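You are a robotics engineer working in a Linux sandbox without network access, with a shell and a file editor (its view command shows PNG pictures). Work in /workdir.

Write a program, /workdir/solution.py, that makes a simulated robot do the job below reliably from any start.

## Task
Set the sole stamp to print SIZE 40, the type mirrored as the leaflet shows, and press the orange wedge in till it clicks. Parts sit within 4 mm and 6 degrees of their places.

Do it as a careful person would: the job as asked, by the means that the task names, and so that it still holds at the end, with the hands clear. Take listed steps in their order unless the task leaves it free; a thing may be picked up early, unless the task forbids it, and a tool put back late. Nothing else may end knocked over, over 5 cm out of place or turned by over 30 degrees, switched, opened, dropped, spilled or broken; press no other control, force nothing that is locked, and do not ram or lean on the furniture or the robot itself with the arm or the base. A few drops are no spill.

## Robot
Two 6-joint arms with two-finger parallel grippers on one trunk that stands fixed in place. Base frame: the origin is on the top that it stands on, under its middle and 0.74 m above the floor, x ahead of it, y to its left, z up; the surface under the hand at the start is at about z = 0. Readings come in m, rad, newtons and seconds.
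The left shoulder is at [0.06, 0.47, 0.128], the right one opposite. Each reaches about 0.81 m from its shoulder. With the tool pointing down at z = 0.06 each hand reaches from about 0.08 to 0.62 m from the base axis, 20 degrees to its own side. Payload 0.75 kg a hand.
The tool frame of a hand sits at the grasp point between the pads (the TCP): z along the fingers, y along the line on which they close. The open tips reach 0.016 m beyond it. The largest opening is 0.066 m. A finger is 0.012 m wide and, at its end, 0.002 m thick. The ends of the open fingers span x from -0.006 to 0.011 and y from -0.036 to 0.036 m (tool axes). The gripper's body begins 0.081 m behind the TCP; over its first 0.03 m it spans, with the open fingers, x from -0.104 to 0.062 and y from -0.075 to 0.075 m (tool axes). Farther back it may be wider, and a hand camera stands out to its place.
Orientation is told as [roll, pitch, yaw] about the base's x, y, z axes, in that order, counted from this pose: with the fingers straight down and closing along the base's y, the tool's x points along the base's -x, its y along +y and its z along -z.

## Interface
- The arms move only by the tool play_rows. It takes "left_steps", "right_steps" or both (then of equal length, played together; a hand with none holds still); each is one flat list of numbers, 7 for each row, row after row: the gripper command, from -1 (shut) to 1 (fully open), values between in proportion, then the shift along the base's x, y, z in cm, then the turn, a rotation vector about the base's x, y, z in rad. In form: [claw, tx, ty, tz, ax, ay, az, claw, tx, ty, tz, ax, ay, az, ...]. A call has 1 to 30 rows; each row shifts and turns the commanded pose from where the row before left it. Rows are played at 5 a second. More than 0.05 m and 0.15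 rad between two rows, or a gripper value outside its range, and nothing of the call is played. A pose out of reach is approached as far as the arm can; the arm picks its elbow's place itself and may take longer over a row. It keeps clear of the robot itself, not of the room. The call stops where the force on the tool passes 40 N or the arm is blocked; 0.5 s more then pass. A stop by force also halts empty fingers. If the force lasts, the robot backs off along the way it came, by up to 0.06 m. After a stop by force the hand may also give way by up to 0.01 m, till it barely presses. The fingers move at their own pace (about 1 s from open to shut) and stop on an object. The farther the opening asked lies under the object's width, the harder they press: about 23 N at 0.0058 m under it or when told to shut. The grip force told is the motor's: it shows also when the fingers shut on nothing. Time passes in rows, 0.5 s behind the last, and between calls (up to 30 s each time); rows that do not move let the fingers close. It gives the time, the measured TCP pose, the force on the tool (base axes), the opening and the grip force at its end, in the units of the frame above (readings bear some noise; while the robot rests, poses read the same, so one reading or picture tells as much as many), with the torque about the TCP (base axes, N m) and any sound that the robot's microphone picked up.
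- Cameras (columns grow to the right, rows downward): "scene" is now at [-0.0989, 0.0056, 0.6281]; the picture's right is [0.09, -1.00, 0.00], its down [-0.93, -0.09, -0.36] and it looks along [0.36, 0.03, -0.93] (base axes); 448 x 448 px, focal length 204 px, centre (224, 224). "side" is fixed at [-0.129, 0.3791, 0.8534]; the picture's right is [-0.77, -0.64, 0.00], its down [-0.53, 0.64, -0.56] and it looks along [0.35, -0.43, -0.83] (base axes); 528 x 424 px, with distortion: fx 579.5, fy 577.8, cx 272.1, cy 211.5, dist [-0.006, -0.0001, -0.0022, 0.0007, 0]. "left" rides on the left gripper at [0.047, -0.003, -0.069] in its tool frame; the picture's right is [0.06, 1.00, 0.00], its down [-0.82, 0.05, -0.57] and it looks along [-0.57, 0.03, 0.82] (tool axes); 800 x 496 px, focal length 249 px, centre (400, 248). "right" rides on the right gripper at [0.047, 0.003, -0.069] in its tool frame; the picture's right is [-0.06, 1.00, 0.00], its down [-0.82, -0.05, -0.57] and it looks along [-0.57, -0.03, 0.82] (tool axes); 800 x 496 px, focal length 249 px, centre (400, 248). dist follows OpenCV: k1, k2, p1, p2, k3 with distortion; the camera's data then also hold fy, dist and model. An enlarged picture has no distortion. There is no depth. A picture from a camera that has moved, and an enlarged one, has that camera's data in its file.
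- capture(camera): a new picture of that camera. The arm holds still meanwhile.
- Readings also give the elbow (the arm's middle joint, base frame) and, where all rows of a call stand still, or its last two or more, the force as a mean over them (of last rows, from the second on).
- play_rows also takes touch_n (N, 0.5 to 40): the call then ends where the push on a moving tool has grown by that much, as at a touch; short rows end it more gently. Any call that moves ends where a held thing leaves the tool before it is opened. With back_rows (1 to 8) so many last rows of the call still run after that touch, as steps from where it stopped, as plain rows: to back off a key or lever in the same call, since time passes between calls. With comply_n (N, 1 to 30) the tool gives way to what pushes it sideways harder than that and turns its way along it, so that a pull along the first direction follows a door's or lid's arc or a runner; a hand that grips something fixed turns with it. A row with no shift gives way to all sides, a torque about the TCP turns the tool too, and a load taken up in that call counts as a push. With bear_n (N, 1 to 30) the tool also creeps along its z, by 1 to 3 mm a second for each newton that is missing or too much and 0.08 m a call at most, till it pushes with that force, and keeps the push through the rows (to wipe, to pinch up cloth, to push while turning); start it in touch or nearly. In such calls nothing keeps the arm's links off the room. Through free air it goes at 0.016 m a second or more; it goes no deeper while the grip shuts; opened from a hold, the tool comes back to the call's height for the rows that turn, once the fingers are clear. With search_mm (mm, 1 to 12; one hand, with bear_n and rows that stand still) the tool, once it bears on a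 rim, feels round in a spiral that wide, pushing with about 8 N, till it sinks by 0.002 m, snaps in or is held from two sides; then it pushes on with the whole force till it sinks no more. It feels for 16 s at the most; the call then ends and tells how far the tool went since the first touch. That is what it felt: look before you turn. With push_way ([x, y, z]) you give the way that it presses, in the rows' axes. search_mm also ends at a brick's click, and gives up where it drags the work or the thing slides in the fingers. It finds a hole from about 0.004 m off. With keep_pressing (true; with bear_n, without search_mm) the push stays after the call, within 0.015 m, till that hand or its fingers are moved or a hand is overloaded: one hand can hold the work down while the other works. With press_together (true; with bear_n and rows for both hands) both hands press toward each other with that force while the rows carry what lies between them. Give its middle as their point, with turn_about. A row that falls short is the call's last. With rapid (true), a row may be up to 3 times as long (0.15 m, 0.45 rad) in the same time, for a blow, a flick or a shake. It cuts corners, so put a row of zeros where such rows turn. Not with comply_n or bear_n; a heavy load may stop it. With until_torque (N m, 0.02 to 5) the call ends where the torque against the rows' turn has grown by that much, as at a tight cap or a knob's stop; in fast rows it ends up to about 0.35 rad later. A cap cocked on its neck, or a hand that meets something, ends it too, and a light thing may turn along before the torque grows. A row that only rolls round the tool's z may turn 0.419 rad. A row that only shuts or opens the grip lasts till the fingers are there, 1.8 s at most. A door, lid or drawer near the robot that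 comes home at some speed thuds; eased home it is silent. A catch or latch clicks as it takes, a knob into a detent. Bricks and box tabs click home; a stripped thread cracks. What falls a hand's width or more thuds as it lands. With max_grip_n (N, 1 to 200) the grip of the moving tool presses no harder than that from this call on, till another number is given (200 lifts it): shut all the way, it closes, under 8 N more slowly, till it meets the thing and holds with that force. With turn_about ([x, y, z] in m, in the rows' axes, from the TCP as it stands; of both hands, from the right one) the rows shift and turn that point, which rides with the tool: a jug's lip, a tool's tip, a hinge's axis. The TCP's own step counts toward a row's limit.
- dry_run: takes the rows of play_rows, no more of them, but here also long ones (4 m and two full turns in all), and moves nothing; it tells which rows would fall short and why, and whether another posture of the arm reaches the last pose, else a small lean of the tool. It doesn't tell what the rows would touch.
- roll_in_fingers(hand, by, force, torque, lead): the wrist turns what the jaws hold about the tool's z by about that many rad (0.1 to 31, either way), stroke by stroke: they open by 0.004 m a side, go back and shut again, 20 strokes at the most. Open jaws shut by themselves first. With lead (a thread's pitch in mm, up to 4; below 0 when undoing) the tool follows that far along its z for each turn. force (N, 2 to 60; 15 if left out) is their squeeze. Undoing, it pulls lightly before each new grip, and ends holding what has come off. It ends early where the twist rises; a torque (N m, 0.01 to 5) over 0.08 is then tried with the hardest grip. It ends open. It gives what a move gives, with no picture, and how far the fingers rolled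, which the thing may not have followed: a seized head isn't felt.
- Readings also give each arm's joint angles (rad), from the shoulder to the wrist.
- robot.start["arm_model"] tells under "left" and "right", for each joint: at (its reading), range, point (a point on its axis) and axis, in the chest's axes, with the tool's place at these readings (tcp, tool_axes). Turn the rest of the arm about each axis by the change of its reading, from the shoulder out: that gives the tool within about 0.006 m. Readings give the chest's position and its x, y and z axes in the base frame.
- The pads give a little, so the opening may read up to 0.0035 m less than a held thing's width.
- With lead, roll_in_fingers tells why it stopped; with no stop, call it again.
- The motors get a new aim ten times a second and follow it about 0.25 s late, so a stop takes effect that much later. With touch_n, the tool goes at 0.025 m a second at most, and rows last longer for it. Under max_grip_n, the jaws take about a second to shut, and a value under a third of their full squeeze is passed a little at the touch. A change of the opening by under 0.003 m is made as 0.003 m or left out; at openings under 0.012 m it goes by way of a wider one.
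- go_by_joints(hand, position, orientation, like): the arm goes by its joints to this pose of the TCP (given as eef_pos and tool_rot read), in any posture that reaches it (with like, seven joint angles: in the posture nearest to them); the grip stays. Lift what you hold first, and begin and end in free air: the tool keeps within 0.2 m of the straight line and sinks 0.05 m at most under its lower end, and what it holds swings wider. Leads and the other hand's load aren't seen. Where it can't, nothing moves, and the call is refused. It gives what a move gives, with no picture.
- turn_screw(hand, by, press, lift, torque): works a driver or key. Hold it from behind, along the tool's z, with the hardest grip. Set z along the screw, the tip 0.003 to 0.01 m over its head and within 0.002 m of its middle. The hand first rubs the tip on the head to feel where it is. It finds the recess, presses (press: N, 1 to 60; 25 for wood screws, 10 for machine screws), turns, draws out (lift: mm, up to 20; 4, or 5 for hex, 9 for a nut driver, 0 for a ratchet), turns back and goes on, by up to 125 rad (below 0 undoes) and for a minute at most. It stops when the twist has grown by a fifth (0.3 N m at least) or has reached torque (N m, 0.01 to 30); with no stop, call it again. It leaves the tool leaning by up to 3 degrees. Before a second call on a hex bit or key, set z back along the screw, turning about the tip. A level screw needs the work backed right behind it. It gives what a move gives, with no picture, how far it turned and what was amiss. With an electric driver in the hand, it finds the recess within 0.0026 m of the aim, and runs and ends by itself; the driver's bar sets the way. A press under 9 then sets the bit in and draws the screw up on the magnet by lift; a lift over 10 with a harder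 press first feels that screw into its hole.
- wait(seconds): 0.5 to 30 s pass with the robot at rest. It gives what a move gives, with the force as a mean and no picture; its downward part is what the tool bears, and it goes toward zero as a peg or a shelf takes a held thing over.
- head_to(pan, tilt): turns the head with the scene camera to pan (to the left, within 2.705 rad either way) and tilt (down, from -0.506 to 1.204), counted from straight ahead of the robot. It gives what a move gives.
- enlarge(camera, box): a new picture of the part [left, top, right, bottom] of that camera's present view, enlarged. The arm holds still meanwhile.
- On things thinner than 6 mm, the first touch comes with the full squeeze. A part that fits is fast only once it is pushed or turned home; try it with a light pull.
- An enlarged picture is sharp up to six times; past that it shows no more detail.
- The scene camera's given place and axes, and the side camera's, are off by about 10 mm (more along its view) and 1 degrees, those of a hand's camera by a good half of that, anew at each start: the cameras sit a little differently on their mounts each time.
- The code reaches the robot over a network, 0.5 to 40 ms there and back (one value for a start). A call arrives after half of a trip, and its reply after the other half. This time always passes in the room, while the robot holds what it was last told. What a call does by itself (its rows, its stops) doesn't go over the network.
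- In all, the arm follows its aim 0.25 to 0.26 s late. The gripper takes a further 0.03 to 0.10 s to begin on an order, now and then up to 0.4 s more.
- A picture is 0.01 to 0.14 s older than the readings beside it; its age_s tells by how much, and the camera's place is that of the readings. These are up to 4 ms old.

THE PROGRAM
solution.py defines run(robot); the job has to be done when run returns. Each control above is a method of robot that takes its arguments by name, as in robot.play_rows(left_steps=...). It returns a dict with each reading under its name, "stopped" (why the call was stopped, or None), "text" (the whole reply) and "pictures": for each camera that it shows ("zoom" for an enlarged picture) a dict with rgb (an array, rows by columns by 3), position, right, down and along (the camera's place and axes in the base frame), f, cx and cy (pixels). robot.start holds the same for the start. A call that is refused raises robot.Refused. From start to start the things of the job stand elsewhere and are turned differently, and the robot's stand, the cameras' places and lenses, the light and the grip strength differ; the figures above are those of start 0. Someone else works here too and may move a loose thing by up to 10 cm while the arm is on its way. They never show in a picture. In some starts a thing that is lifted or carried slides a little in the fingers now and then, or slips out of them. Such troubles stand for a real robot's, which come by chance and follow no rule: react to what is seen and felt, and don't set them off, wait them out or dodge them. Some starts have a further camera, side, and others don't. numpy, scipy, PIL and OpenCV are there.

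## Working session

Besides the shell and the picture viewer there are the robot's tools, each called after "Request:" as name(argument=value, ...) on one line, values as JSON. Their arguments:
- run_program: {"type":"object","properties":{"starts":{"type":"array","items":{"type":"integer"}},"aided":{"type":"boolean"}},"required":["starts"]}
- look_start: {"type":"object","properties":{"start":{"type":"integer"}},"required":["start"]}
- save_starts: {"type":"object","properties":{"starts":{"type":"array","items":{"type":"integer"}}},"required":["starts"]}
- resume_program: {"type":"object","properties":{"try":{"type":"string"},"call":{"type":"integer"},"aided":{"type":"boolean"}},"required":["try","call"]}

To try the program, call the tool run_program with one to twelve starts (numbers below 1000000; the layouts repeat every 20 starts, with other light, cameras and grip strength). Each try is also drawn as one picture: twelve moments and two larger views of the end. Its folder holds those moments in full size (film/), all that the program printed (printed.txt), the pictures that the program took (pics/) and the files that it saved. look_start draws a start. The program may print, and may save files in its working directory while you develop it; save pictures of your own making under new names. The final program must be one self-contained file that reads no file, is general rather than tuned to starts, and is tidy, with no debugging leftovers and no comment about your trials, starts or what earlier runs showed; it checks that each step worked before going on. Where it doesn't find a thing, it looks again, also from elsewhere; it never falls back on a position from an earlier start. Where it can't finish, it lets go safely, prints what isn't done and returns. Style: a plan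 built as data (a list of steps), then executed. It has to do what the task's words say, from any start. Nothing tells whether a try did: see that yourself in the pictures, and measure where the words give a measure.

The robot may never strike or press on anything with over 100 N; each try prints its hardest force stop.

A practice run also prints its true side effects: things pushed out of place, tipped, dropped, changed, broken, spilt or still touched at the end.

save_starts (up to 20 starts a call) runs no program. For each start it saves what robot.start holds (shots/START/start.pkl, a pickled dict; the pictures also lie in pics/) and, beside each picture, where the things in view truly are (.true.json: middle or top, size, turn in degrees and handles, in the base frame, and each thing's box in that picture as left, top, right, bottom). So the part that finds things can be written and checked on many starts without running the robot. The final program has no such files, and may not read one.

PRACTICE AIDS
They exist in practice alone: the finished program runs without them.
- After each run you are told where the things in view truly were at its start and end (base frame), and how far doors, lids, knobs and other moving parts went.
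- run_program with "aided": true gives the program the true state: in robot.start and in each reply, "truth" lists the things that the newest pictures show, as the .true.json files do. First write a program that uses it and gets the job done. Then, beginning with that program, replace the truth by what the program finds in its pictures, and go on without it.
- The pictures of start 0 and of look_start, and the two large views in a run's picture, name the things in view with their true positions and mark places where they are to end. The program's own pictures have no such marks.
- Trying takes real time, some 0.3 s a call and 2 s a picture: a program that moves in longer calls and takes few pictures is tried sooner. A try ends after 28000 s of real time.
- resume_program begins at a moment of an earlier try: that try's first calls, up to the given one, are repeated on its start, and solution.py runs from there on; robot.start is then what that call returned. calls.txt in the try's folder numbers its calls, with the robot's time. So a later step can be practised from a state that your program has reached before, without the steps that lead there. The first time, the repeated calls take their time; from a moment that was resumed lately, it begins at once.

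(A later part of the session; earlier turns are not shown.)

```bash
cd /workdir && cat src/f_pieces.py src/g_world.py
```

```text
# ---------------------------------------------------------------- telling the pieces apart

@dataclass
class Reading:
    """One way to understand what a shot shows: this part at this pose."""

    part: Part
    T: np.ndarray
    score: float


KINDS = {"brass": [part for part in PARTS.values() if len(part.strokes)],
         "orange": [PARTS["wedge"]], "grey": [PARTS["spacer"]]}
BLANKS = {"brass": [Body(block((-half, -11, -13), (half, 11, 13)).corners, BRASS) for half in (6, 7.8, 9.6)],
          "orange": [Body(PARTS["wedge"].corners * (1, 1, end), ORANGE) for end in (1, -1)],
          "grey": [Body(PARTS["spacer"].solids[0].corners, None)]}
QUARTER_TURNS = sorted((pose(np.round(R)) for R in Rotation.create_group("O").as_matrix()), key=np.trace)[::-1]
LEVELS = (0, BOARD.height, HOLDER.height - HOLDER.slot[2], HOLDER.tab.high[2] + HOLDER.height, HOLDER.height)


def kind_of(part):
    return next(kind for kind, parts in KINDS.items() if part in parts)


def upward(T):
    """The signed axis of a block that points up most nearly."""
    k = np.argmax(np.abs(T[2, :3]))
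    return np.eye(3)[k] * np.sign(T[2, k])


def lean(T):
    return angle(T[:3, :3] @ upward(T), Z)


def levelled(T):
    return pose(turn_onto(T[:3, :3] @ upward(T), Z) @ T[:3, :3], T[:3, 3])


def steadied(T):
    """T levelled, unless it leans more than a fit can be off."""
    return levelled(T) if lean(T) < 6 * DEG else T


def lowest(solid, T):
    return apply(T, solid.corners)[:, 2].min()


def alike(part, A, B, within=25 * DEG):
    """Whether two poses turn a part the same way, as far as that can matter."""
    relative = A[:3, :3].T @ B[:3, :3]
    sideways = abs(relative[0, 0]) if part.two_way else relative[0, 0]
    return min(sideways, relative[2, 2]) > np.cos(within)


def resting_poses(solid, T, eye, floor):
    """T moved along the line of sight to each level on which the solid can lie."""
    sight, found = T[:3, 3] - eye, []
    for level in LEVELS:
        resting = shifted(T, sight * (level - lowest(solid, T)) / sight[2])
        inner = apply(resting, solid.corners * (1 - 3 * MM / solid.high))
        under = floor(inner)
        if np.all(under < inner[:, 2]) and (not found or under.max() > level - 1 * MM):
            found.append(resting)
    return found or [T]


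def come_to_rest(solid, T, eye, floor):
    return min(resting_poses(solid, T, eye, floor), key=lambda resting: norm(resting[:3, 3] - T[:3, 3]))


def leaning(T, floor):
    """The poses in which a block at T would lean on a step of the floor, or along a groove in it."""
    bearings = np.arange(0, 360, 15) * DEG
    heights = floor(T[:3, 3] + 18 * MM * np.array([rot(Z * a) @ X for a in bearings]))
    step, groove = (heights @ np.exp(1j * waves * bearings) for waves in (1, 2))
    ways = [np.angle(step)] * int(abs(step) > 5 * MM)
    ways += [np.angle(-groove) / 2, np.angle(-groove) / 2 + np.pi] * int(abs(groove) > 70 * MM)
    return [nudged(T, np.r_[0, 0, 0, rot(Z * way) @ Y * -20 * DEG]) for way in ways]


def rest_prior(tilt=1 * DEG):
    return stiffness((0.02, 0.02, 2 * MM), (tilt, tilt, 20 * DEG))


def glyph_mismatch(shot, part, T, others=()):
    """How badly the thin dark marks on a type's faces agree with its glyph, from 0 to 1."""
    eye = apply(inv(T), shot.eye)
    grid = np.mgrid[-1:1:21j, -1:1:21j].reshape(2, -1).T
    wrong = total = 1e-9
    for axis in range(3):
        side = np.sign(eye[axis])
        points = np.insert(grid, axis, side, axis=1) * (part.size / 2 - 1.3 * MM * (np.arange(3) != axis))
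        sight = unit(eye - points.mean(axis=0))
        shown = shot.shows(apply(T, points), others)
        if side * sight[axis] < 0.2 or shown.sum() < 40:
            continue
        level = sample(shot.log, shot.project(apply(T, points))[None])[0, :, :2].mean(axis=1)
        bright = np.percentile(level[shown], 80)
        level = np.where(shown, np.minimum(level, bright), bright).reshape(21, 21)
        reach = 3.2 * MM / (side * sight[axis]) / np.delete(part.size / 20, axis)
        around = cv2.morphologyEx(level, cv2.MORPH_CLOSE, np.ones(2 * reach.astype(int) + 1))
        points, dark = points[shown], np.clip(((around - level).ravel()[shown] - 0.15) / 0.35, 0, 1)
        expected = np.zeros(len(points))
        if axis == 2 and side > 0:
            flat = [p - (p @ sight)[..., None] * sight for p in (points, *part.strokes.transpose(1, 0, 2))]
            blur = 0.3 * MM + 1.5 / shot.scale_at(T[:3, 3])
            expected = np.clip(0.5 + (part.STROKE - segment_distance(*flat).min(axis=1)) / blur, 0, 1)
        weight = 1.0 if axis == 2 else 0.4
        wrong += weight * np.sum((dark - expected) ** 2)
        total += weight * len(points)
    return wrong / total


def judged(shot, part, fit, others):
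    """A fit as a reading, scored by its edges and by its glyph."""
    marks = glyph_mismatch(shot, part, fit.T, others) if len(part.strokes) else 0
    return Reading(part, fit.T, fit.support - 2 * marks)


def polished(shot, reading, others, T):
    """A weak reading after a wider search for its edges round T, where that betters it."""
    if reading.score > 0.55:
        return reading
    fit = locate(shot, reading.part, steadied(T), rest_prior(), 4 * MM, 0, 0, others, keep=2)
    return max(reading, judged(shot, reading.part, fit, others), key=lambda reading: reading.score)


def read_box(shot, kind, size, T, prior, others=()):
    """The readings, best first, of a block of about this size at T."""
    found = []
    step = np.clip(1.2 * MM * shot.scale_at(T[:3, 3]), 2.5, 7)
    for part in KINDS[kind]:
        tried = []
        for quarter in QUARTER_TURNS:
            start = T @ quarter
            fits = np.abs(np.abs(quarter[:3, :3]) @ part.size - size).max() < 3.2 * MM
            if fits and not any(alike(part, start, other) for other in tried):
                tried.append(start)
                found.append(judged(shot, part, refine(shot, part, start, prior, (step, 0.6 * step, 2), others), others))
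    return sorted(found, key=lambda reading: -reading.score)


def silhouette_starts(shot, kind, votes, point):
    """Blocks near a point, lying every way, whose silhouettes gather most votes."""
    zoom, centre = 1.2 / MM / shot.scale_at(point), shot.project(point)
    patch = cv2.warpAffine(votes, np.column_stack([zoom * np.eye(2), 48 - zoom * centre]), (97, 97))
    starts = []
    for R in (np.eye(3), rot(X * np.pi / 2), rot(Y * np.pi / 2)):
        tried = []
        for blank, yaw in itertools.product(BLANKS[kind], np.arange(0, 180, 10) * DEG):
            T = pose(rot(Z * yaw) @ R, point)
            corners = 16 * (zoom * (shot.project(apply(T, blank.corners)) - centre) + 30)
            template = cv2.fillConvexPoly(np.zeros((61, 61), np.float32),
                                          cv2.convexHull(corners.astype(np.int32)), 1, shift=4)
            _, score, _, where = cv2.minMaxLoc(cv2.matchTemplate(patch, template, cv2.TM_CCORR))
            T[:3, 3] = shot.on_level(centre + (np.array(where) - 18) / zoom, point[2])
            tried.append((score, yaw, blank, T))
        kept = []
        for start in sorted(tried, key=lambda start: -start[0]):
            if len(kept) < 4 and all(abs(wrap(2 * (start[1] - other[1]))) > 30 * DEG for other in kept):
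                kept.append(start)
        starts += kept
    best = max(start[0] for start in starts)
    return [(blank, T) for score, _, blank, T in starts if score > 0.7 * best]


def read_blob(shot, kind, votes, point, floor, others=()):
    """The readings, best first, of the piece that a blob of votes round a point shows."""
    step = np.clip(2.5 * MM * shot.scale_at(point), 4, 14)
    boxes = []
    for blank, flat in silhouette_starts(shot, kind, votes, point):
        starts = [(T, 1 * DEG) for T in resting_poses(blank, flat, shot.eye, floor)]
        starts += [(resting_poses(blank, T, shot.eye, floor)[0], 12 * DEG) for T in leaning(flat, floor)]
        for T, tilt in starts:
            fit = refine(shot, blank, T, rest_prior(tilt), (step, step, 0.6 * step, 0.4 * step, 2), others,
                         stretchy=kind == "brass")
            if tilt < 2 * DEG or lean(fit.T) > 8 * DEG:
                boxes.append((fit.support, 2 * blank.high * (fit.stretch, 1, 1), tilt,
                              come_to_rest(blank, fit.T, shot.eye, floor)))
    found, tried = [], []
    for support, size, tilt, T in sorted(boxes, key=lambda box: -box[0]):
        shape = T[:3, :3] * size @ T[:3, :3].T
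        if support > 0.3 and len(tried) < 3 and all(np.abs(shape - other).max() > 1.2 * MM for other in tried):
            tried.append(shape)
            readings = read_box(shot, kind, size, T, rest_prior(tilt), others)
            found += [polished(shot, reading, others, reading.T) for reading in readings[:2]] + readings[2:]
    for reading in found:
        reading.score -= 0.08 * (lean(reading.T) > 6 * DEG)
    return sorted(found, key=lambda reading: -reading.score)


def thickest(shot, mask, least=3.3 * MM):
    """The point over the table at which a mask is thickest, or None where it is too thin for a piece."""
    depth = cv2.distanceTransform(np.pad(mask, 1).astype(np.uint8), cv2.DIST_L2, 3)[1:-1, 1:-1]
    _, radius, _, pixel = cv2.minMaxLoc(depth)
    point = shot.on_level(np.array(pixel), 0.015)
    return point if radius > least * shot.scale_at(point) else None


def piece_masks(shot, point):
    """The masks of the three kinds of piece, with the glyphs filled in at the scale of that point."""
    masks = hues(shot)
    masks["brass"] = morph(masks["brass"], cv2.MORPH_CLOSE, 4 * MM * shot.scale_at(point))
    return {kind: masks[kind] for kind in KINDS}


def specks(mask, area):
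    """The mask without its blobs of more than this area."""
    _, labels, stats, _ = cv2.connectedComponentsWithStats(morph(mask, cv2.MORPH_OPEN, 3).astype(np.uint8))
    return (labels > 0) & (stats[labels, cv2.CC_STAT_AREA] < area)


def seems_there(shot, masks, piece):
    """Whether a piece's upper face shows in its colour, or lies outside the shot."""
    up = upward(piece.T)
    points = (box_corners(-piece.model.size, piece.model.size) * (1 - abs(up)) / 5 + up * piece.model.size / 2)
    pixels = shot.project(apply(piece.T, points))
    mask = masks[kind_of(piece.model)].astype(np.float32)
    return not shot.inside(pixels).all() or sample(mask, pixels[None]).mean() > 0.55


# ---------------------------------------------------------------- what is where

@dataclass(eq=False)
class Thing:
    model: object
    T: np.ndarray

    def move_to(self, T):
        self.T = T


def on_table(model, T):
    return level_pose(*T[:2, 3], model.height, heading(T))


def place_of(name):
    """Where the middle of a part belongs along the slot when the row is tight."""
    before = sum(PARTS[other].size[0] for other in ROW[:ROW.index(name)])
    return before + PARTS[name].size[0] / 2 - HOLDER.slot[0]


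class Piece(Thing):
    """A loose block with all the readings that it may have; model and T are those of the likeliest."""

    def __init__(self, readings):
        super().__init__(readings[0].part, readings[0].T)
        self.readings, self.looks = readings, 0

    def move_to(self, T):
        motion = T @ inv(self.T)
        for reading in self.readings:
            reading.T = motion @ reading.T
        self.T = T

    def score(self, part):
        return max((reading.score for reading in self.readings if reading.part is part), default=-1.0)

    def lead(self):
        """By how much its name beats any other."""
        return self.score(self.model) - max(self.score(part) for part in PARTS.values() if part is not self.model)

    def take_name(self, part):
        best = max((reading for reading in self.readings if reading.part is part), key=lambda reading: reading.score)
        self.model, self.T = part, best.T

    def take_readings(self, readings):
        """Take new readings, marking down those that the earlier ones spoke against; a tie changes nothing."""
        best = max(old.score for old in self.readings)
        for new in readings:
            earlier = [old.score for old in self.readings if old.part is new.part and alike(new.part, old.T, new.T)]
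            new.score += 0.6 * max(max(earlier, default=0) - best, -0.3)
            new.score += 0.04 * (new.part is self.model and alike(new.part, self.T, new.T))
        self.readings = readings
        self.take_name(max(readings, key=lambda reading: reading.score).part)


class World:
    CLEAR_LEAD = 0.15
    UNCALIBRATED = 30 * MM

    def __init__(self):
        self.holder = self.leaflet = None
        self.boards, self.pieces = [], []
        self.doubt = self.UNCALIBRATED

    def floor(self, points):
        """The heights of the table, the boards or the holder under these points."""
        heights = np.zeros(len(points))
        for thing in (self.holder, *self.boards):
            local = apply(inv(thing.T), points)[:, :2]
            for solid in thing.model.solids:
                over = np.all((local > solid.low[:2]) & (local < solid.high[:2]), axis=1)
                heights = np.maximum(heights, over * (thing.model.height + solid.high[2]))
        return heights

    def at_rest(self, part, T, eye):
        """A fitted pose made to agree with gravity, as far as a view from eye leaves its tilt and depth open."""
        T = steadied(T)
        rise = (self.holder.T[2, 3] - HOLDER.height) * Z * (self.floor(T[None, :3, 3])[0] > BOARD.height)
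        resting = shifted(come_to_rest(part, shifted(T, -rise), eye - rise, self.floor), rise)
        return resting if norm(resting[:3, 3] - T[:3, 3]) < 0.04 * norm(T[:3, 3] - eye) else T

    def possible(self, readings, eye, piece=None):
        """The readings brought to rest, without those that reach well into another piece."""
        others = Obstacles([Placed(TABLE, pose(p=-Z))] + [Placed(other.model, other.T, -3 * MM)
                                                          for other in self.pieces if other is not piece])
        readings = [replace(reading, T=self.at_rest(reading.part, reading.T, eye)) for reading in readings]
        return [reading for reading in readings if others.clearance([Placed(reading.part, reading.T)]) > 0]

    def obstacles(self, without=None):
        return Obstacles([Placed(TABLE, np.eye(4))]
                         + [Placed(solid, self.leaflet.T, 12 * MM + self.doubt) for solid in LEAFLET.solids]
                         + [Placed(solid, thing.T) for thing in (self.holder, *self.boards, *self.pieces)
                            if thing is not without for solid in thing.model.solids])

    def covers(self, thing):
        """The bodies near a thing that may hide parts of it."""
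        near = [(piece.model, piece.T, 0.3 * MM) for piece in self.pieces
                if piece is not thing and norm(piece.T[:3, 3] - thing.T[:3, 3]) < 0.13]
        if isinstance(thing.model, Part):
            near += [(solid, other.T, -0.8 * MM) for other in (self.holder, *self.boards)
                     if norm(other.T[:3, 3] - thing.T[:3, 3]) < 0.16 for solid in other.model.solids]
        return near

    def at_holder(self, piece):
        return self.floor(piece.T[None, :3, 3])[0] > BOARD.height

    def in_holder(self, piece):
        return inv(self.holder.T) @ piece.T

    def in_slot(self):
        return [piece for piece in self.pieces if lowest(piece.model, self.in_holder(piece)) < -3 * MM
                and np.all(np.abs(self.in_holder(piece)[:2, 3]) < HOLDER.slot[:2])]

    def seated(self, piece):
        """Whether a piece stands on the slot's floor, the right way round and near its place in the row."""
        if piece is None or piece.model.name not in ROW:
            return False
        relative, part = self.in_holder(piece), piece.model
        x, y, z = relative[:3, 3] - (place_of(part.name), 0, part.size[2] / 2 - HOLDER.slot[2])
        return (alike(part, relative, np.eye(4), 6 * DEG) and -3.5 * MM < x < 7 * MM and abs(y) < 3 * MM
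                and -4.5 * MM < z < (9 * MM if part.name == "wedge" else 3.5 * MM))

    def move_holder(self, T):
        """The holder takes along what stands in its slot."""
        riders = [(piece, self.in_holder(piece)) for piece in self.in_slot()]
        self.holder.T = T
        for piece, relative in riders:
            piece.move_to(self.holder.T @ relative)

    def name_pieces(self):
        """Share out the names so that no two pieces bear the same."""
        parts = list(PARTS.values())
        scores = np.array([[piece.score(part) for part in parts] for piece in self.pieces]).reshape(-1, len(parts))
        for row, column in zip(*linear_sum_assignment(scores, maximize=True)):
            if scores[row, column] > -1:
                self.pieces[row].take_name(parts[column])

    def piece(self, name):
        named = [piece for piece in self.pieces if piece.model.name == name]
        return max(named, key=lambda piece: piece.score(piece.model), default=None)

    def sure_of(self, piece):
        """Whether no reading comes near that would have the piece handled otherwise."""
        taken = [other.model for other in self.pieces if other is not piece and other.lead() > self.CLEAR_LEAD]
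        spins = [np.eye(4)] if upward(piece.T)[2] else [np.eye(4), pose(rot(Z * np.pi))]
        rivals = [reading.score for reading in piece.readings
                  if reading.part not in taken + [piece.model] or reading.part is piece.model
                  and not any(alike(piece.model, piece.T @ spin, reading.T) for spin in spins)]
        return piece.score(piece.model) - max([0.3, *rivals]) > self.CLEAR_LEAD


# ---------------------------------------------------------------- calibration

@dataclass
class Sighting:
    """A fit of a landmark, or of the fingers if thing is None, made with the camera assumed to be there."""

    viewer: object
    q: np.ndarray
    thing: Thing
    camera: np.ndarray
    T: np.ndarray
    weights: np.ndarray


class Calibration:
    """Finds the errors of the arms and the cameras, and the landmarks' places, that suit all sightings."""

    def __init__(self):
        self.sightings = []

    def add(self, viewer, thing, shot, fit):
        sway = np.vstack([np.cross(np.eye(3), fit.T[:3, 3] - shot.eye).T, np.eye(3)])
        wobble = 0.004 if thing is not None and viewer.q is not None else 0.0005
        floor = np.diag(np.r_[[0.4 * MM] * 3, 0.008, 0.008, 0.002] if thing else [0.15 * MM] * 3 + [0.002] * 3) ** 2
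        weights = np.linalg.inv(np.linalg.cholesky(fit.covariance + wobble ** 2 * sway @ sway.T + floor))
        self.sightings.append(Sighting(viewer, viewer.q, thing, shot.camera, fit.T, weights))

    def solve(self):
        """Update all errors and places; gives each sighting's misfit, in units of its own spread."""
        viewers = list(dict.fromkeys(seen.viewer for seen in self.sightings))
        things = list(dict.fromkeys(seen.thing for seen in self.sightings if seen.thing))
        blocks = [viewer.errors for viewer in viewers] + [(*thing.T[:2, 3], heading(thing.T)) for thing in things]
        cuts = np.cumsum([len(values) for values in blocks])[:-1]

        def unpack(x):
            values = np.split(x, cuts)
            places = [level_pose(*place[:2], thing.model.height, place[2])
                      for thing, place in zip(things, values[len(viewers):])]
            return dict(zip(viewers, values)), dict(zip(things, places))

        def misfits(x):
            errors, places = unpack(x)
            rows = []
            for seen in self.sightings:
                own = errors[seen.viewer]
                T = places[seen.thing] if seen.thing else seen.viewer.tool(seen.q, own)
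                rows.append(seen.weights @ difference(seen.camera @ inv(seen.viewer.camera(seen.q, own)) @ T, seen.T))
            return np.concatenate(rows + [errors[viewer] / viewer.ERROR_SPREAD for viewer in viewers])

        solution = least_squares(misfits, np.concatenate(blocks), method="lm", ftol=1e-3)
        errors, places = unpack(solution.x)
        for viewer in viewers:
            viewer.errors = errors[viewer]
        for thing in things:
            thing.T = places[thing]
        return np.linalg.norm(solution.fun[:6 * len(self.sightings)].reshape(-1, 6), axis=1)

    def drop_outliers(self):
        while (misfits := self.solve()).max() > 4.5:
            if self.sightings.pop(misfits.argmax()).thing is None:
                raise Trouble("the views of the landmarks and of the fingers disagree")
```

```bash
cd /workdir && cat src/h_planner.py
```

```text
# ---------------------------------------------------------------- planning grips and ways

CRUISE = 62 * MM
LEAST_ROOM, GOOD_ROOM = 1.5 * MM, 5 * MM
ENTRY_GAP, SEAT_LIFT, PAD_GIVE, PRESS_GAP = 4 * MM, 1.5 * MM, 1.5 * MM, 14 * MM


@dataclass
class Grip:
    """A way to hold a part. Its cost counts against the room that it leaves, in the same unit."""

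    arm: Arm
    hold: np.ndarray
    width: float
    opening: float
    cost: float
    new_up: np.ndarray
    target: np.ndarray = None
    into_slot: bool = False


def raised(T, load=None, height=CRUISE):
    """A tool pose lifted till the fingertips and their load are at least this high."""
    low = apply(T, FINGERTIP)[2] if load is None else lowest(load[0], T @ inv(load[1]))
    return shifted(T, Z * max(height - low, 0))


def hand_bodies(arm, q, gap, lift=0.0):
    fore, T = arm.frames(q + arm.misreading(q, arm.errors))
    swept = [(solid, F, 0.0) for solid, F in finger_solids(T, gap)] + [(solid, T, 5 * MM) for solid in HAND_BODY]
    return [Placed(FOREARM, fore, 5 * MM)] + [
        Placed(solid, F, margin, shifted(F, lift * Z) if lift else None) for solid, F, margin in swept]


def keeps_off_body(arm, q, lift=0.0):
    """Whether the robot allows this posture; it keeps the hand, taken as wide open, away from its own body."""
    tool = arm.tool(q)[:2, 3]
    if min(norm(tool), norm(tool - arm.shoulder[:2])) > 0.3:
        return True
    return ROBOT.clearance(hand_bodies(arm, q - arm.misreading(q, arm.errors), arm.WIDEST, lift)) > arm.caution


def room(arm, obstacles, T, gaps, load=None, spare=0.05):
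    """The room that a hand has at T and on its way up from there; below zero if it cannot be there."""
    above = raised(T, load)
    q = arm.joints(T, spare)
    if q is None or arm.joints(above, spare / 2) is None:
        return -1.0
    least, lift = GOOD_ROOM, above[2, 3] - T[2, 3]
    for gap in gaps:
        least = obstacles.clearance(hand_bodies(arm, q, gap, lift), least)
    return least if least < -5 * MM or keeps_off_body(arm, q, lift) else -1.0


def route(arm, obstacles, goal, load=None):
    """Joint readings that lead up from where the arm is, over everything, and down to the goal."""
    def clear(q):
        bodies = hand_bodies(arm, q, arm.gap)
        if load:
            bodies.append(Placed(load[0], arm.tool(q) @ inv(load[1])))
        return (min(norm(q - ends[0]), norm(q - ends[1])) < 0.05
                or obstacles.clearance(bodies, 8 * MM) >= 8 * MM and keeps_off_body(arm, q))

    home = arm.joints(arm.home)
    for detour, height in itertools.product(range(4), CRUISE + np.array([0, 0.015, 0.04, 0.08, 0.14])):
        top = raised(goal, load, height)
        up, down = arm.line(arm.T, raised(arm.T, load, height), 12 * MM), arm.line(top, goal, 12 * MM)
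        if up is None or down is None or arm.joints(top, -0.04) is None:
            continue
        start, end = ends = up[-1], arm.joints(top, -0.04)
        vias = ([], [np.r_[start[:3], end[3:]]], [np.r_[end[:3], start[3:]]],
                [np.r_[home[:5], start[5]], np.r_[home[:5], end[5]]])[detour]
        over = [q for a, b in itertools.pairwise([start, *vias, end]) for q in arm.swing(a, b)]
        if all(map(clear, over)):
            return up + over + down
    raise Trouble(f"no free way for the {arm.side} arm")


def hold_at(up, closing, pitch, tip):
    """The tool's pose in a part's frame, its fingertips at tip and pitched about the closing line."""
    R = rot(closing * pitch) @ np.column_stack([np.cross(up, closing), closing, -up])
    return pose(R, tip - R @ FINGERTIP)


def quarters_to_stand(up):
    return int(round(1 - up[2]))


def free_span(world, piece):
    """The stretch of the slot that is left for a piece behind those that come before it."""
    earlier = ROW[:ROW.index(piece.model.name)]
    low, high = -HOLDER.slot[0], HOLDER.slot[0]
    for other in world.in_slot():
        along = apply(world.in_holder(other), other.model.corners)[:, 0]
        if other.model.name in earlier:
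            low = max(low, along.mean() + other.model.size[0] / 2)
        elif other is not piece:
            high = min(high, along.min())
    return low, high


class Planner:
    """Finds the next grip for one piece: straight into the slot, or first to a better place or side."""

    def __init__(self, world, arms, piece, failed=()):
        self.world, self.arms, self.piece, self.part = world, arms, piece, piece.model
        self.failed = failed
        self.obstacles = world.obstacles(without=piece)
        self.seats = list(self.slot_grips())

    def next_grip(self):
        for least, moves in itertools.product((LEAST_ROOM, -1.2 * MM), range(1, 5)):
            grip = self.first_of(moves, self.piece.T, least)
            if grip:
                return grip
        raise Trouble(f"no way to grip the {self.part.name}")

    def first_of(self, moves, T, least):
        """The first of so many grips that bring the part from T into the slot."""
        up = upward(T)
        if moves == 1:
            return self.best(self.seats, T, least) if up[2] > 0 else None
        groups = [[grip for grip in group if quarters_to_stand(grip.new_up) <= moves - 2]
                  for group in self.moving_grips(up)]
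        grips = sorted(filter(None, (self.best(group, T, least) for group in groups)), key=lambda grip: grip.cost)
        tries = itertools.islice(self.set_downs(grips, T, moves == 2), 150 if moves == 2 else 8)
        return next((grip for grip in tries if self.first_of(moves - 1, grip.target, 0.6 * GOOD_ROOM)), None)

    def best(self, grips, T, least):
        """The grip that suits a part at T best; a lack of room, and like grips that failed, add to its cost."""
        chosen = None
        for grip in sorted(grips, key=lambda grip: grip.cost):
            if chosen and grip.cost >= chosen.cost:
                break
            tool = T @ grip.hold
            free = room(grip.arm, self.obstacles, tool, (grip.opening, grip.width), (self.part, grip.hold))
            free -= 3 * MM * sum(close_to(tool, other, 8 * MM, 14 * DEG) for other in self.failed)
            if free >= least and (chosen is None or grip.cost + GOOD_ROOM - free < chosen.cost):
                chosen = replace(grip, cost=grip.cost + GOOD_ROOM - free)
        return chosen

    def with_openings(self, arm, hold, cost, new_up):
        width = abs(hold[:3, 1]) @ self.part.size
        return [Grip(arm, hold, width, width + 2 * beside, cost + extra, new_up)
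                for beside, extra in ((7 * MM, 0), (4 * MM, 1.5 * MM))]

    def slot_grips(self):
        """All grips by which the upright part can be lowered into the slot and slid against its neighbour."""
        size = self.part.size
        low, high = free_span(self.world, self.piece)
        depth = min(size[2] - HOLDER.slot[2] - 3 * MM, 10 * MM)
        for arm, spin, sign, pitch in itertools.product(
                self.arms, (0, np.pi)[:1 + self.part.two_way], (1, -1), np.array([0, 10, -10, 20, -20, 30, -30])):
            seat = self.world.holder.T @ level_pose(low + size[0] / 2, 0, size[2] / 2 - HOLDER.slot[2], spin)
            entry = shifted(seat, self.world.holder.T[:3, 0] * np.clip(high - low - size[0], 0, ENTRY_GAP))
            for aside in np.arange(0, size[0] / 2 - 0.4 * MM, 1 * MM):
                hold = hold_at(Z, sign * Y, pitch * DEG, np.array([aside * np.cos(spin), 0, size[2] / 2 - depth]))
                if room(arm, self.obstacles, shifted(seat, SEAT_LIFT * Z) @ hold, [size[1] - 2 * PAD_GIVE]) < 1 * MM:
                    continue
                if room(arm, self.obstacles, entry @ hold, [size[1] + 8 * MM], (self.part, hold)) > 0:
                    cost = abs(pitch) / 10 * MM + 0.2 * aside + strain(arm, entry @ hold)
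                    yield from (replace(grip, target=seat, into_slot=True)
                                for grip in self.with_openings(arm, hold, cost, Z))
                break

    def moving_grips(self, up):
        """Groups of like grips that carry the part as it lies or give it a quarter turn toward standing."""
        high = abs(up) @ self.part.size
        sides = [sign * axis for axis in np.eye(3) if not axis @ up for sign in (1, -1)]
        for arm, closing in itertools.product(self.arms, sides):
            ahead = np.cross(up, closing)
            long = abs(ahead) @ self.part.size
            middle = self.part.taper / 2 * Z * (1 - abs(up))
            for pitch in (0, 15, -15, 30, -30, 38, 44, -46, -52):
                new_up = up if abs(pitch) <= 30 else -np.sign(pitch) * ahead
                if new_up is up:
                    depth = min(10 * MM, high - 4.5 * MM)
                    tips = [(depth, 0, 0), (max(depth - 4 * MM, 4 * MM), 0, 2 * MM),
                            (depth, long / 2 - 5 * MM, 1 * MM), (depth, 5 * MM - long / 2, 1 * MM)]
                elif quarters_to_stand(new_up) < quarters_to_stand(up):
                    depth, out = min(high / 2, high - 7 * MM), (new_up @ ahead) * max(long / 2 - 8 * MM, 0)
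                    tips = [(depth, 0, 0), (depth, out, 0.5 * MM), (max(depth - 3 * MM, 3 * MM), out, 1.5 * MM)]
                else:
                    continue
                awkward = abs(pitch) / 15 * MM if new_up is up else (pitch != 38) * 0.7 * MM
                yield [grip for depth, aside, cost in tips for grip in self.with_openings(
                    arm, hold_at(up, closing, pitch * DEG, up * (high / 2 - depth) + ahead * aside
                                 + (aside == 0) * middle * abs(ahead)), cost + awkward + 2 * MM * abs(closing[2]), new_up)]

    def spots(self, T):
        """Level places with free space round them, those near T and the slot first."""
        places = np.mgrid[0.08:0.5:0.012, -0.42:0.42:0.012, 0:1].reshape(3, -1).T
        places[:, 2] = self.world.floor(places)
        fine = places[:, 2] <= BOARD.height
        for way in (rot(Z * a) @ X for a in np.arange(0, 360, 30) * DEG):
            fine &= self.world.floor(places + 0.024 * way) == places[:, 2]
            fine &= self.world.floor(places + 0.04 * way) <= BOARD.height
        for other in self.world.pieces:
            fine &= (np.linalg.norm(places[:, :2] - other.T[:2, 3], axis=1) > 0.05) | (other is self.piece)
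        places = places[fine]
        costs = sum(weight * np.linalg.norm(places[:, :2] - near[:2, 3], axis=1)
                    for weight, near in ((1, T), (0.5, self.world.holder.T)))
        kept = []
        for place in places[np.argsort(costs)]:
            if all(norm(place - other) > 0.03 for other in kept):
                kept.append(place)
                yield place

    def set_downs(self, grips, T, last):
        """The grips, each with a pose on a free spot to which it can bring the part."""
        inserters = {grip.arm for grip in self.seats} if last else self.arms
        for place in self.spots(T) if grips else ():
            if not any(norm(place[:2] - arm.shoulder[:2]) < 0.63 for arm in inserters):
                continue
            for yaw in np.array([0, 30, -30, 60, -60, 90, -90, 120, -120, 150, -150, 180]) * DEG:
                for grip in grips:
                    R = rot(Z * yaw) @ turn_onto(T[:3, :3] @ grip.new_up, Z) @ T[:3, :3]
                    target = pose(R, place + Z * (abs(grip.new_up) @ self.part.size) / 2)
                    if self.can_set_down(grip, target):
                        yield replace(grip, target=target)
                        break

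    def can_set_down(self, grip, target):
        free = room(grip.arm, self.obstacles, target @ grip.hold, [grip.opening], (self.part, grip.hold), 0.12)
        tip_height = lowest(FINGERS[1][0], target @ grip.hold) - lowest(self.part, target)
        return free >= min(0.8 * GOOD_ROOM, tip_height - 0.1 * MM) > 0 and (
            self.obstacles.clearance([Placed(self.part, shifted(target, 5 * MM * Z))]) > 4 * MM)


def strain(arm, T):
    """A cost for postures near full stretch, in which the arm places its tool less well."""
    return max(0.9 - arm.nominal_joints(T)[2], 0) * 3 * MM


def pressing_holds(world, arms, piece):
    """The arms and tool poses, in a piece's frame and the best first, with which to push on its top."""
    obstacles = world.obstacles(without=piece)
    for pitch in np.array([0, 8, -8, 15, -15, 30, -30]) * DEG:
        holds = [(arm, hold_at(Z, closing, pitch, piece.model.high * Z)) for arm in arms for closing in (Y, -Y)]
        holds = [(arm, hold) for arm, hold in holds if room(arm, obstacles, piece.T @ hold, [PRESS_GAP]) > 3 * MM]
        if holds:
            return sorted(holds, key=lambda item: norm(item[0].joints(piece.T @ item[1]) - item[0].q))
    raise Trouble(f"no hand can press on the {piece.model.name}")


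def viewpoint(arm, obstacles, point, bearing, elevation, distance):
    """The tool pose from which the hand's camera sees a point from that side, if the arm can go there."""
    for pitch, lower in np.array([(0, 0), (-20, 12), (15, 0)]) * DEG:
        eye = point + distance * rot(Z * bearing) @ turn(1, lower - elevation) @ X
        R = rot(Z * (bearing + np.pi)) @ FINGERS_DOWN @ turn(1, pitch)
        T = raised(pose(R, eye - R @ arm.nominal_mount[:3, 3]))
        if room(arm, obstacles, T, [arm.WIDEST], spare=0.12) >= GOOD_ROOM:
            return T
    return None
```

```bash
cd /workdir && cat src/i_looking.py
```

```text
# ---------------------------------------------------------------- looking

WORK_MIDDLE = np.array([0.36, 0, 0])
WIDE_VIEW, NEAR_VIEW = 0.62, 0.21
FINGER_VIEW_GAP = 43 * MM


class Observer:
    """Keeps the picture of the world up to date, moving the arms to look where that is needed."""

    def __init__(self, robot):
        self.robot = robot
        self.arms = [Arm(robot, side) for side in ("left", "right")]
        self.world = World()
        self.head = None

    @staticmethod
    def parked(arm):
        return close_to(arm.T, arm.home, 0.04, 0.15)

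    def park(self, arm):
        if not self.parked(arm):
            home = arm.swing(arm.q, arm.joints(arm.home))
            arm.follow(route(arm, self.world.obstacles(), arm.home) if self.world.leaflet else home)

    def travel(self, arm, goal, piece=None, hold=None):
        for other in self.arms:
            if other is not arm:
                self.park(other)
        arm.follow(route(arm, self.world.obstacles(without=piece), goal, piece and (piece.model, hold)))

    def overview(self):
        """A wide shot with the arms out of the way, and the fits of the leaflet, holders and boards in it."""
        for arm in self.arms:
            self.park(arm)
        self.head = self.head or Head(self.robot)
        shot = self.head.look(WORK_MIDDLE, WIDE_VIEW)
        leaflet, masks = find_leaflet(shot), hues(shot)
        if leaflet.support < 0.6:
            raise Trouble("the leaflet is not in view")
        beside = ~shot.silhouette(LEAFLET.solids, leaflet.T)
        holders = find_slabs(shot, HOLDER, (masks["grey"] | masks["brass"]) & beside, (0.17, 0.07))
        return shot, leaflet, holders[:1], find_slabs(shot, BOARD, masks["brown"] & beside, (0.18, 0.17))

    def calibrate(self):
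        """Look at the fingers, the holder and the boards from several sides to learn the robot's errors."""
        world, calibration = self.world, Calibration()
        world.doubt = World.UNCALIBRATED
        for arm in self.arms:
            arm.errors = np.zeros_like(arm.errors)
        shot, leaflet, holders, boards = self.overview()
        if not holders:
            raise Trouble("the holder is not in view")
        world.leaflet, world.holder = Thing(LEAFLET, on_table(LEAFLET, leaflet.T)), Thing(HOLDER, holders[0].T)
        world.boards = [Thing(BOARD, fit.T) for fit in boards]
        for thing, fit in zip((world.holder, *world.boards), holders + boards):
            calibration.add(self.head, thing, shot, fit)
        calibration.solve()
        for arm in self.arms:
            self.sight_fingers(arm, calibration)
            views = self.views_round(arm, world.holder, 3)
            for board in sorted(world.boards, key=lambda board: norm(board.T[:3, 3] - arm.shoulder))[:1]:
                views = self.views_round(arm, board, 2 if len(views) == 3 else 3)[::-1] + views
            for thing, T in views:
                self.sight_landmark(arm, thing, T, calibration)
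            calibration.drop_outliers()
            if sum(seen.viewer is arm for seen in calibration.sightings) < 4:
                raise Trouble(f"the {arm.side} camera has too few views of the landmarks that agree")
        world.doubt = 0.0

    def calibrated(self):
        return not self.world.doubt

    def sight_fingers(self, arm, calibration):
        """Find an arm's fingers in its camera's picture, over other ground if the first will not do."""
        arm.open_to(FINGER_VIEW_GAP)
        for spin, least in ((0, 0.82), (0.6, 0.78), (-0.6, 0.7)):
            if spin:
                arm.glide(nudged(arm.home, np.r_[0.04, 0, 0, spin * Z]))
            shot = arm.look(apply(arm.T, 6 * MM * Z), 3.0)
            shot.covers = []
            for farther in (0, 14, -14, 26, -24):
                start = shifted(arm.T, farther * MM * shot.camera[:3, 2])
                fit = locate(shot, Fingers(arm.gap), start, stiffness(0.012, 1.5 * DEG), 0.02, 0, 0.08, keep=5)
                if fit.support > least:
                    arm.opening = arm.WIDEST
                    calibration.add(arm, None, shot, fit)
                    calibration.solve()
                    return
        raise Trouble(f"the {arm.side} fingers were not made out")

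    def views_round(self, arm, thing, count):
        """Up to so many tool poses, far apart in their roll, from which to look at a landmark."""
        obstacles = self.world.obstacles()
        for elevation in (68 * DEG, 52 * DEG):
            views = [viewpoint(arm, obstacles, thing.T[:3, 3], bearing, elevation, 0.24)
                     for bearing in np.arange(0, 360, 20) * DEG]
            views = [T for T in views if T is not None and abs(arm.joints(T)[5]) < 2.3]
            if len(views) >= count:
                break
        views.sort(key=lambda T: arm.joints(T)[5])
        picks = np.linspace(0, len(views) - 1, min(count, len(views))).round().astype(int)
        return [(thing, views[k]) for k in picks]

    def sight_landmark(self, arm, thing, T, calibration):
        self.travel(arm, T)
        shot = arm.look(thing.T[:3, 3], 1.7)
        fit = locate(shot, thing.model, thing.T, stiffness(0.03, 4 * DEG), 0.04, 6 * DEG, 0.08, keep=4)
        if fit.support > 0.55 and fit.seen > 0.5:
            calibration.add(arm, thing, shot, fit)
            calibration.solve()

    def survey(self):
        """Bring the landmarks up to date, forget the pieces that have gone and read the new ones."""
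        world = self.world
        shot, leaflet, holders, boards = self.overview()
        world.leaflet.T = on_table(LEAFLET, leaflet.T)
        kept = refine(shot, HOLDER, world.holder.T, LEVEL_PRIOR, (5, 4, 3, 2, 2), world.covers(world.holder))
        holder = max([kept, *holders], key=lambda fit: fit.support + 0.1 * (fit is kept))
        if holder.support > 0.5 and not close_to(on_table(HOLDER, holder.T), world.holder.T, 5 * MM, 2 * DEG):
            world.move_holder(on_table(HOLDER, holder.T))
        for board in world.boards:
            for fit in sorted(boards, key=lambda fit: norm(fit.T[:2, 3] - board.T[:2, 3]))[:1]:
                if 4 * MM < norm(fit.T[:2, 3] - board.T[:2, 3]) < 0.15:
                    board.T = on_table(BOARD, fit.T)
        masks = piece_masks(shot, WORK_MIDDLE)
        world.pieces = [piece for piece in world.pieces if world.seated(piece) or seems_there(shot, masks, piece)]
        points = np.array([point for _, _, point in self.blobs(shot, 0)]).reshape(-1, 3)
        while len(points):
            first = points[np.argmin(points[:, 1])]
            near = np.abs(points - first - (0, 0.09, 0))[:, 1] < 0.1
            near &= points[:, 0] < points[near, 0].min() + 0.22
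            self.scan(self.head.look((points[near].min(axis=0) + points[near].max(axis=0)) / 2, NEAR_VIEW))
            points = points[~near]

    def blobs(self, shot, border):
        """The kind, votes and place of each blob that no known thing accounts for, as the reading goes on."""
        world = self.world
        middle = shot.on_level(shot.size / 2, 0)
        masks = piece_masks(shot, middle)
        masks["brass"] &= ~shot.silhouette([HOLDER.strip], world.holder.T, 2 * MM)
        masks["grey"] = specks(masks["grey"] & ~shot.silhouette(HOLDER.solids, world.holder.T, 3 * MM),
                               (45 * MM * shot.scale_at(middle)) ** 2)
        screens = [(solid, world.leaflet.T, 0.01) for solid in LEAFLET.solids]
        for kind, mask in masks.items():
            passed = np.zeros(mask.shape, np.uint8)
            while kind == "brass" or not world.piece(KINDS[kind][0].name):
                known = np.zeros_like(mask)
                for piece in world.pieces:
                    known |= shot.silhouette([piece.model], piece.T, 2 * MM)
                point = thickest(shot, mask & ~known & (passed == 0))
                if point is None:
                    break
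                pixel, scale = shot.project(point), shot.scale_at(point)
                cv2.circle(passed, [int(v) for v in pixel], int(11 * MM * scale) + 1, 1, -1)
                if (-0.1 < point[0] < 0.6 and abs(point[1]) < 0.58 and shot.inside(pixel, border * scale)
                        and shot.shows(point[None], screens)[0]):
                    yield kind, np.where(known, 0, 2 * mask - 1).astype(np.float32), point

    def scan(self, shot):
        """Add the pieces that a shot shows and that are not known yet."""
        for kind, votes, point in self.blobs(shot, 18 * MM):
            others = self.world.covers(Thing(KINDS[kind][0], pose(p=point)))
            readings = self.world.possible(read_blob(shot, kind, votes, point, self.world.floor, others), shot.eye)
            if readings and readings[0].score > (0.6 if kind == "grey" else 0.35):
                self.world.pieces.append(Piece(readings))
        self.world.name_pieces()

    def search(self, name):
        """Look over the table, with the head's camera and then with the hands', till a part shows up."""
        self.survey()
        places = [np.array([x, y, 0]) for y in (0.1, -0.1, 0.3, -0.3, 0.5, -0.5) for x in (0.36, 0.14)]
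        for place in places:
            if not self.world.piece(name):
                self.scan(self.head.look(place, NEAR_VIEW))
        for place, bearings in itertools.product(places, ((0, 60, -60, 120), (180, -120, 90, -90))):
            view = None if self.world.piece(name) else self.find_view(place, np.array(bearings) * DEG, 65 * DEG, 0.25)
            if view:
                self.travel(*view)
                self.scan(view[0].look(place, 1.5))
        if not self.world.piece(name):
            raise Trouble(f"the {name} is nowhere to be seen")

    def find_view(self, point, bearings, elevation, distance):
        """An arm and a tool pose from which its camera sees a point from the first bearing that can be had."""
        obstacles = self.world.obstacles()
        for bearing, arm in itertools.product(bearings, sorted(self.arms, key=lambda arm: norm(arm.shoulder - point))):
            T = viewpoint(arm, obstacles, point, bearing, elevation, distance)
            if T is not None:
                return arm, T
        return None

    def inspect(self, piece):
        """Take a close look at a doubtful piece; a type that lies is looked in the face."""
        lying = not upward(piece.T)[2]
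        face = np.arctan2(piece.T[1, 2], piece.T[0, 2]) if lying else heading(piece.T)
        bearings = face + (np.array([0, 25, -25, 50, -50, 180, 140, -140, 90, -90]) + 20 * piece.looks) * DEG
        piece.looks += 1
        elevation, distance = (48 * DEG, 0.17) if lying and len(piece.model.strokes) else (62 * DEG, 0.15)
        view = self.find_view(piece.T[:3, 3], bearings, elevation, distance)
        if view:
            view[0].opening = Arm.WIDEST
            self.travel(*view)
            self.examine(view[0], piece)

    def refit_holder(self, shot):
        """Take the holder's pose as this shot has it, so that what the hand does next agrees with the shot.

        A shift counts against a fit, since a view along the slot may show neither end.
        """
        T, others = self.world.holder.T, self.world.covers(self.world.holder)
        prior = stiffness((0.01, 0.01, 3 * MM), (0.5 * DEG, 0.5 * DEG, 3 * DEG))
        step = 2.5 * MM * shot.scale_at(T[:3, 3])
        fits = [refine(shot, HOLDER, T, prior, (step, step, 0.6 * step, 3, 2), others)]
        fits += [locate(shot, HOLDER, T, prior, radius, 0, 0, others) for radius in (3 * MM, 12 * MM)]
        fit = max(fits, key=lambda fit: fit.support - 0.02 * norm(fit.T[:3, 3] - T[:3, 3]) / MM)
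        if fit.support < 0.5:
            raise Trouble("the holder is not where it was")
        self.world.move_holder(fit.T)

    def examine(self, arm, piece):
        """Read a piece, and refit its neighbours, from where the hand is."""
        world = self.world
        shot = arm.look(piece.T[:3, 3], 1.8 if world.at_holder(piece) else 2.5)
        if world.at_holder(piece):
            self.refit_holder(shot)
        if not world.seated(piece) or self.belies(shot, piece):
            self.reread(shot, piece)
        for other in world.pieces:
            if other is not piece and norm(other.T[:3, 3] - piece.T[:3, 3]) < 0.06:
                self.belies(shot, other)
        self.scan(shot)

    def belies(self, shot, piece):
        """Refit a piece close to where it is thought to be; tells whether the shot speaks against that."""
        part, others = piece.model, self.world.covers(piece)
        outline = Outline(shot, part, piece.T, others)
        if len(outline.points) < 0.3 * outline.expected:
            return False
        step = 2.5 * MM * shot.scale_at(piece.T[:3, 3])
        fit = refine(shot, part, piece.T, rest_prior(), (step, step, 0.6 * step, 3, 2), others)
        best = polished(shot, judged(shot, part, fit, others), others, piece.T)
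        if best.score < (0.55 if kind_of(part) == "grey" else 0.38):
            return True
        for reading in self.world.possible([best], shot.eye, piece):
            piece.move_to(reading.T)
        return False

    def reread(self, shot, piece):
        """Read a piece anew near where it is thought to be; if it is not there, forget it."""
        world, kind = self.world, kind_of(piece.model)
        others, prior = world.covers(piece), rest_prior(12 * DEG if lean(piece.T) > 5 * DEG else 1.5 * DEG)
        fit = locate(shot, piece.model, piece.T, prior, (5 if world.at_holder(piece) else 12) * MM, 8 * DEG, 0, others)
        readings = read_box(shot, kind, piece.model.size, fit.T, prior, others) if fit.support > 0.3 else []
        if not readings or readings[0].score < 0.5:
            votes = 2 * piece_masks(shot, piece.T[:3, 3])[kind].astype(np.float32) - 1
            for solid, T, _ in others:
                votes[shot.silhouette([solid], T) & isinstance(solid, Part)] = 0
            readings += read_blob(shot, kind, votes, piece.T[:3, 3], world.floor, others)
        readings = world.possible(readings, shot.eye, piece)
        if max((reading.score for reading in readings), default=0) < 0.3:
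            world.pieces.remove(piece)
            raise Trouble(f"the {piece.model.name} is not where it was")
        piece.take_readings(readings)

    def refit_load(self, shot, arm, piece, hold):
        """The hold as a shot shows it; a piece can slide and swivel only between the pads."""
        axes = np.kron(np.eye(2), arm.T[:3, :3].T)
        prior = stiffness((4 * MM, 0.6 * MM, 3 * MM), (1 * DEG, 8 * DEG, 1 * DEG)) @ axes
        held, pivot, readings = arm.T @ inv(hold), arm.T @ pose(p=FINGERTIP), []
        for swivel in np.array([0, 15, -15, 30, -30, 50, -50]) * DEG:
            start = pivot @ pose(turn(1, swivel)) @ inv(pivot) @ held
            readings.append(judged(shot, piece.model, locate(shot, piece.model, start, prior, 6 * MM, 0, 0), ()))
            readings[-1].score -= 0.15 * (not close_to(readings[-1].T, held, 0.02, 6 * DEG))
            if readings[-1].score > 0.55:
                break
        best = max(readings, key=lambda reading: reading.score)
        if best.score < 0.25:
            raise Trouble(f"the {piece.model.name} was not made out between the fingers")
        return inv(best.T) @ arm.T
```

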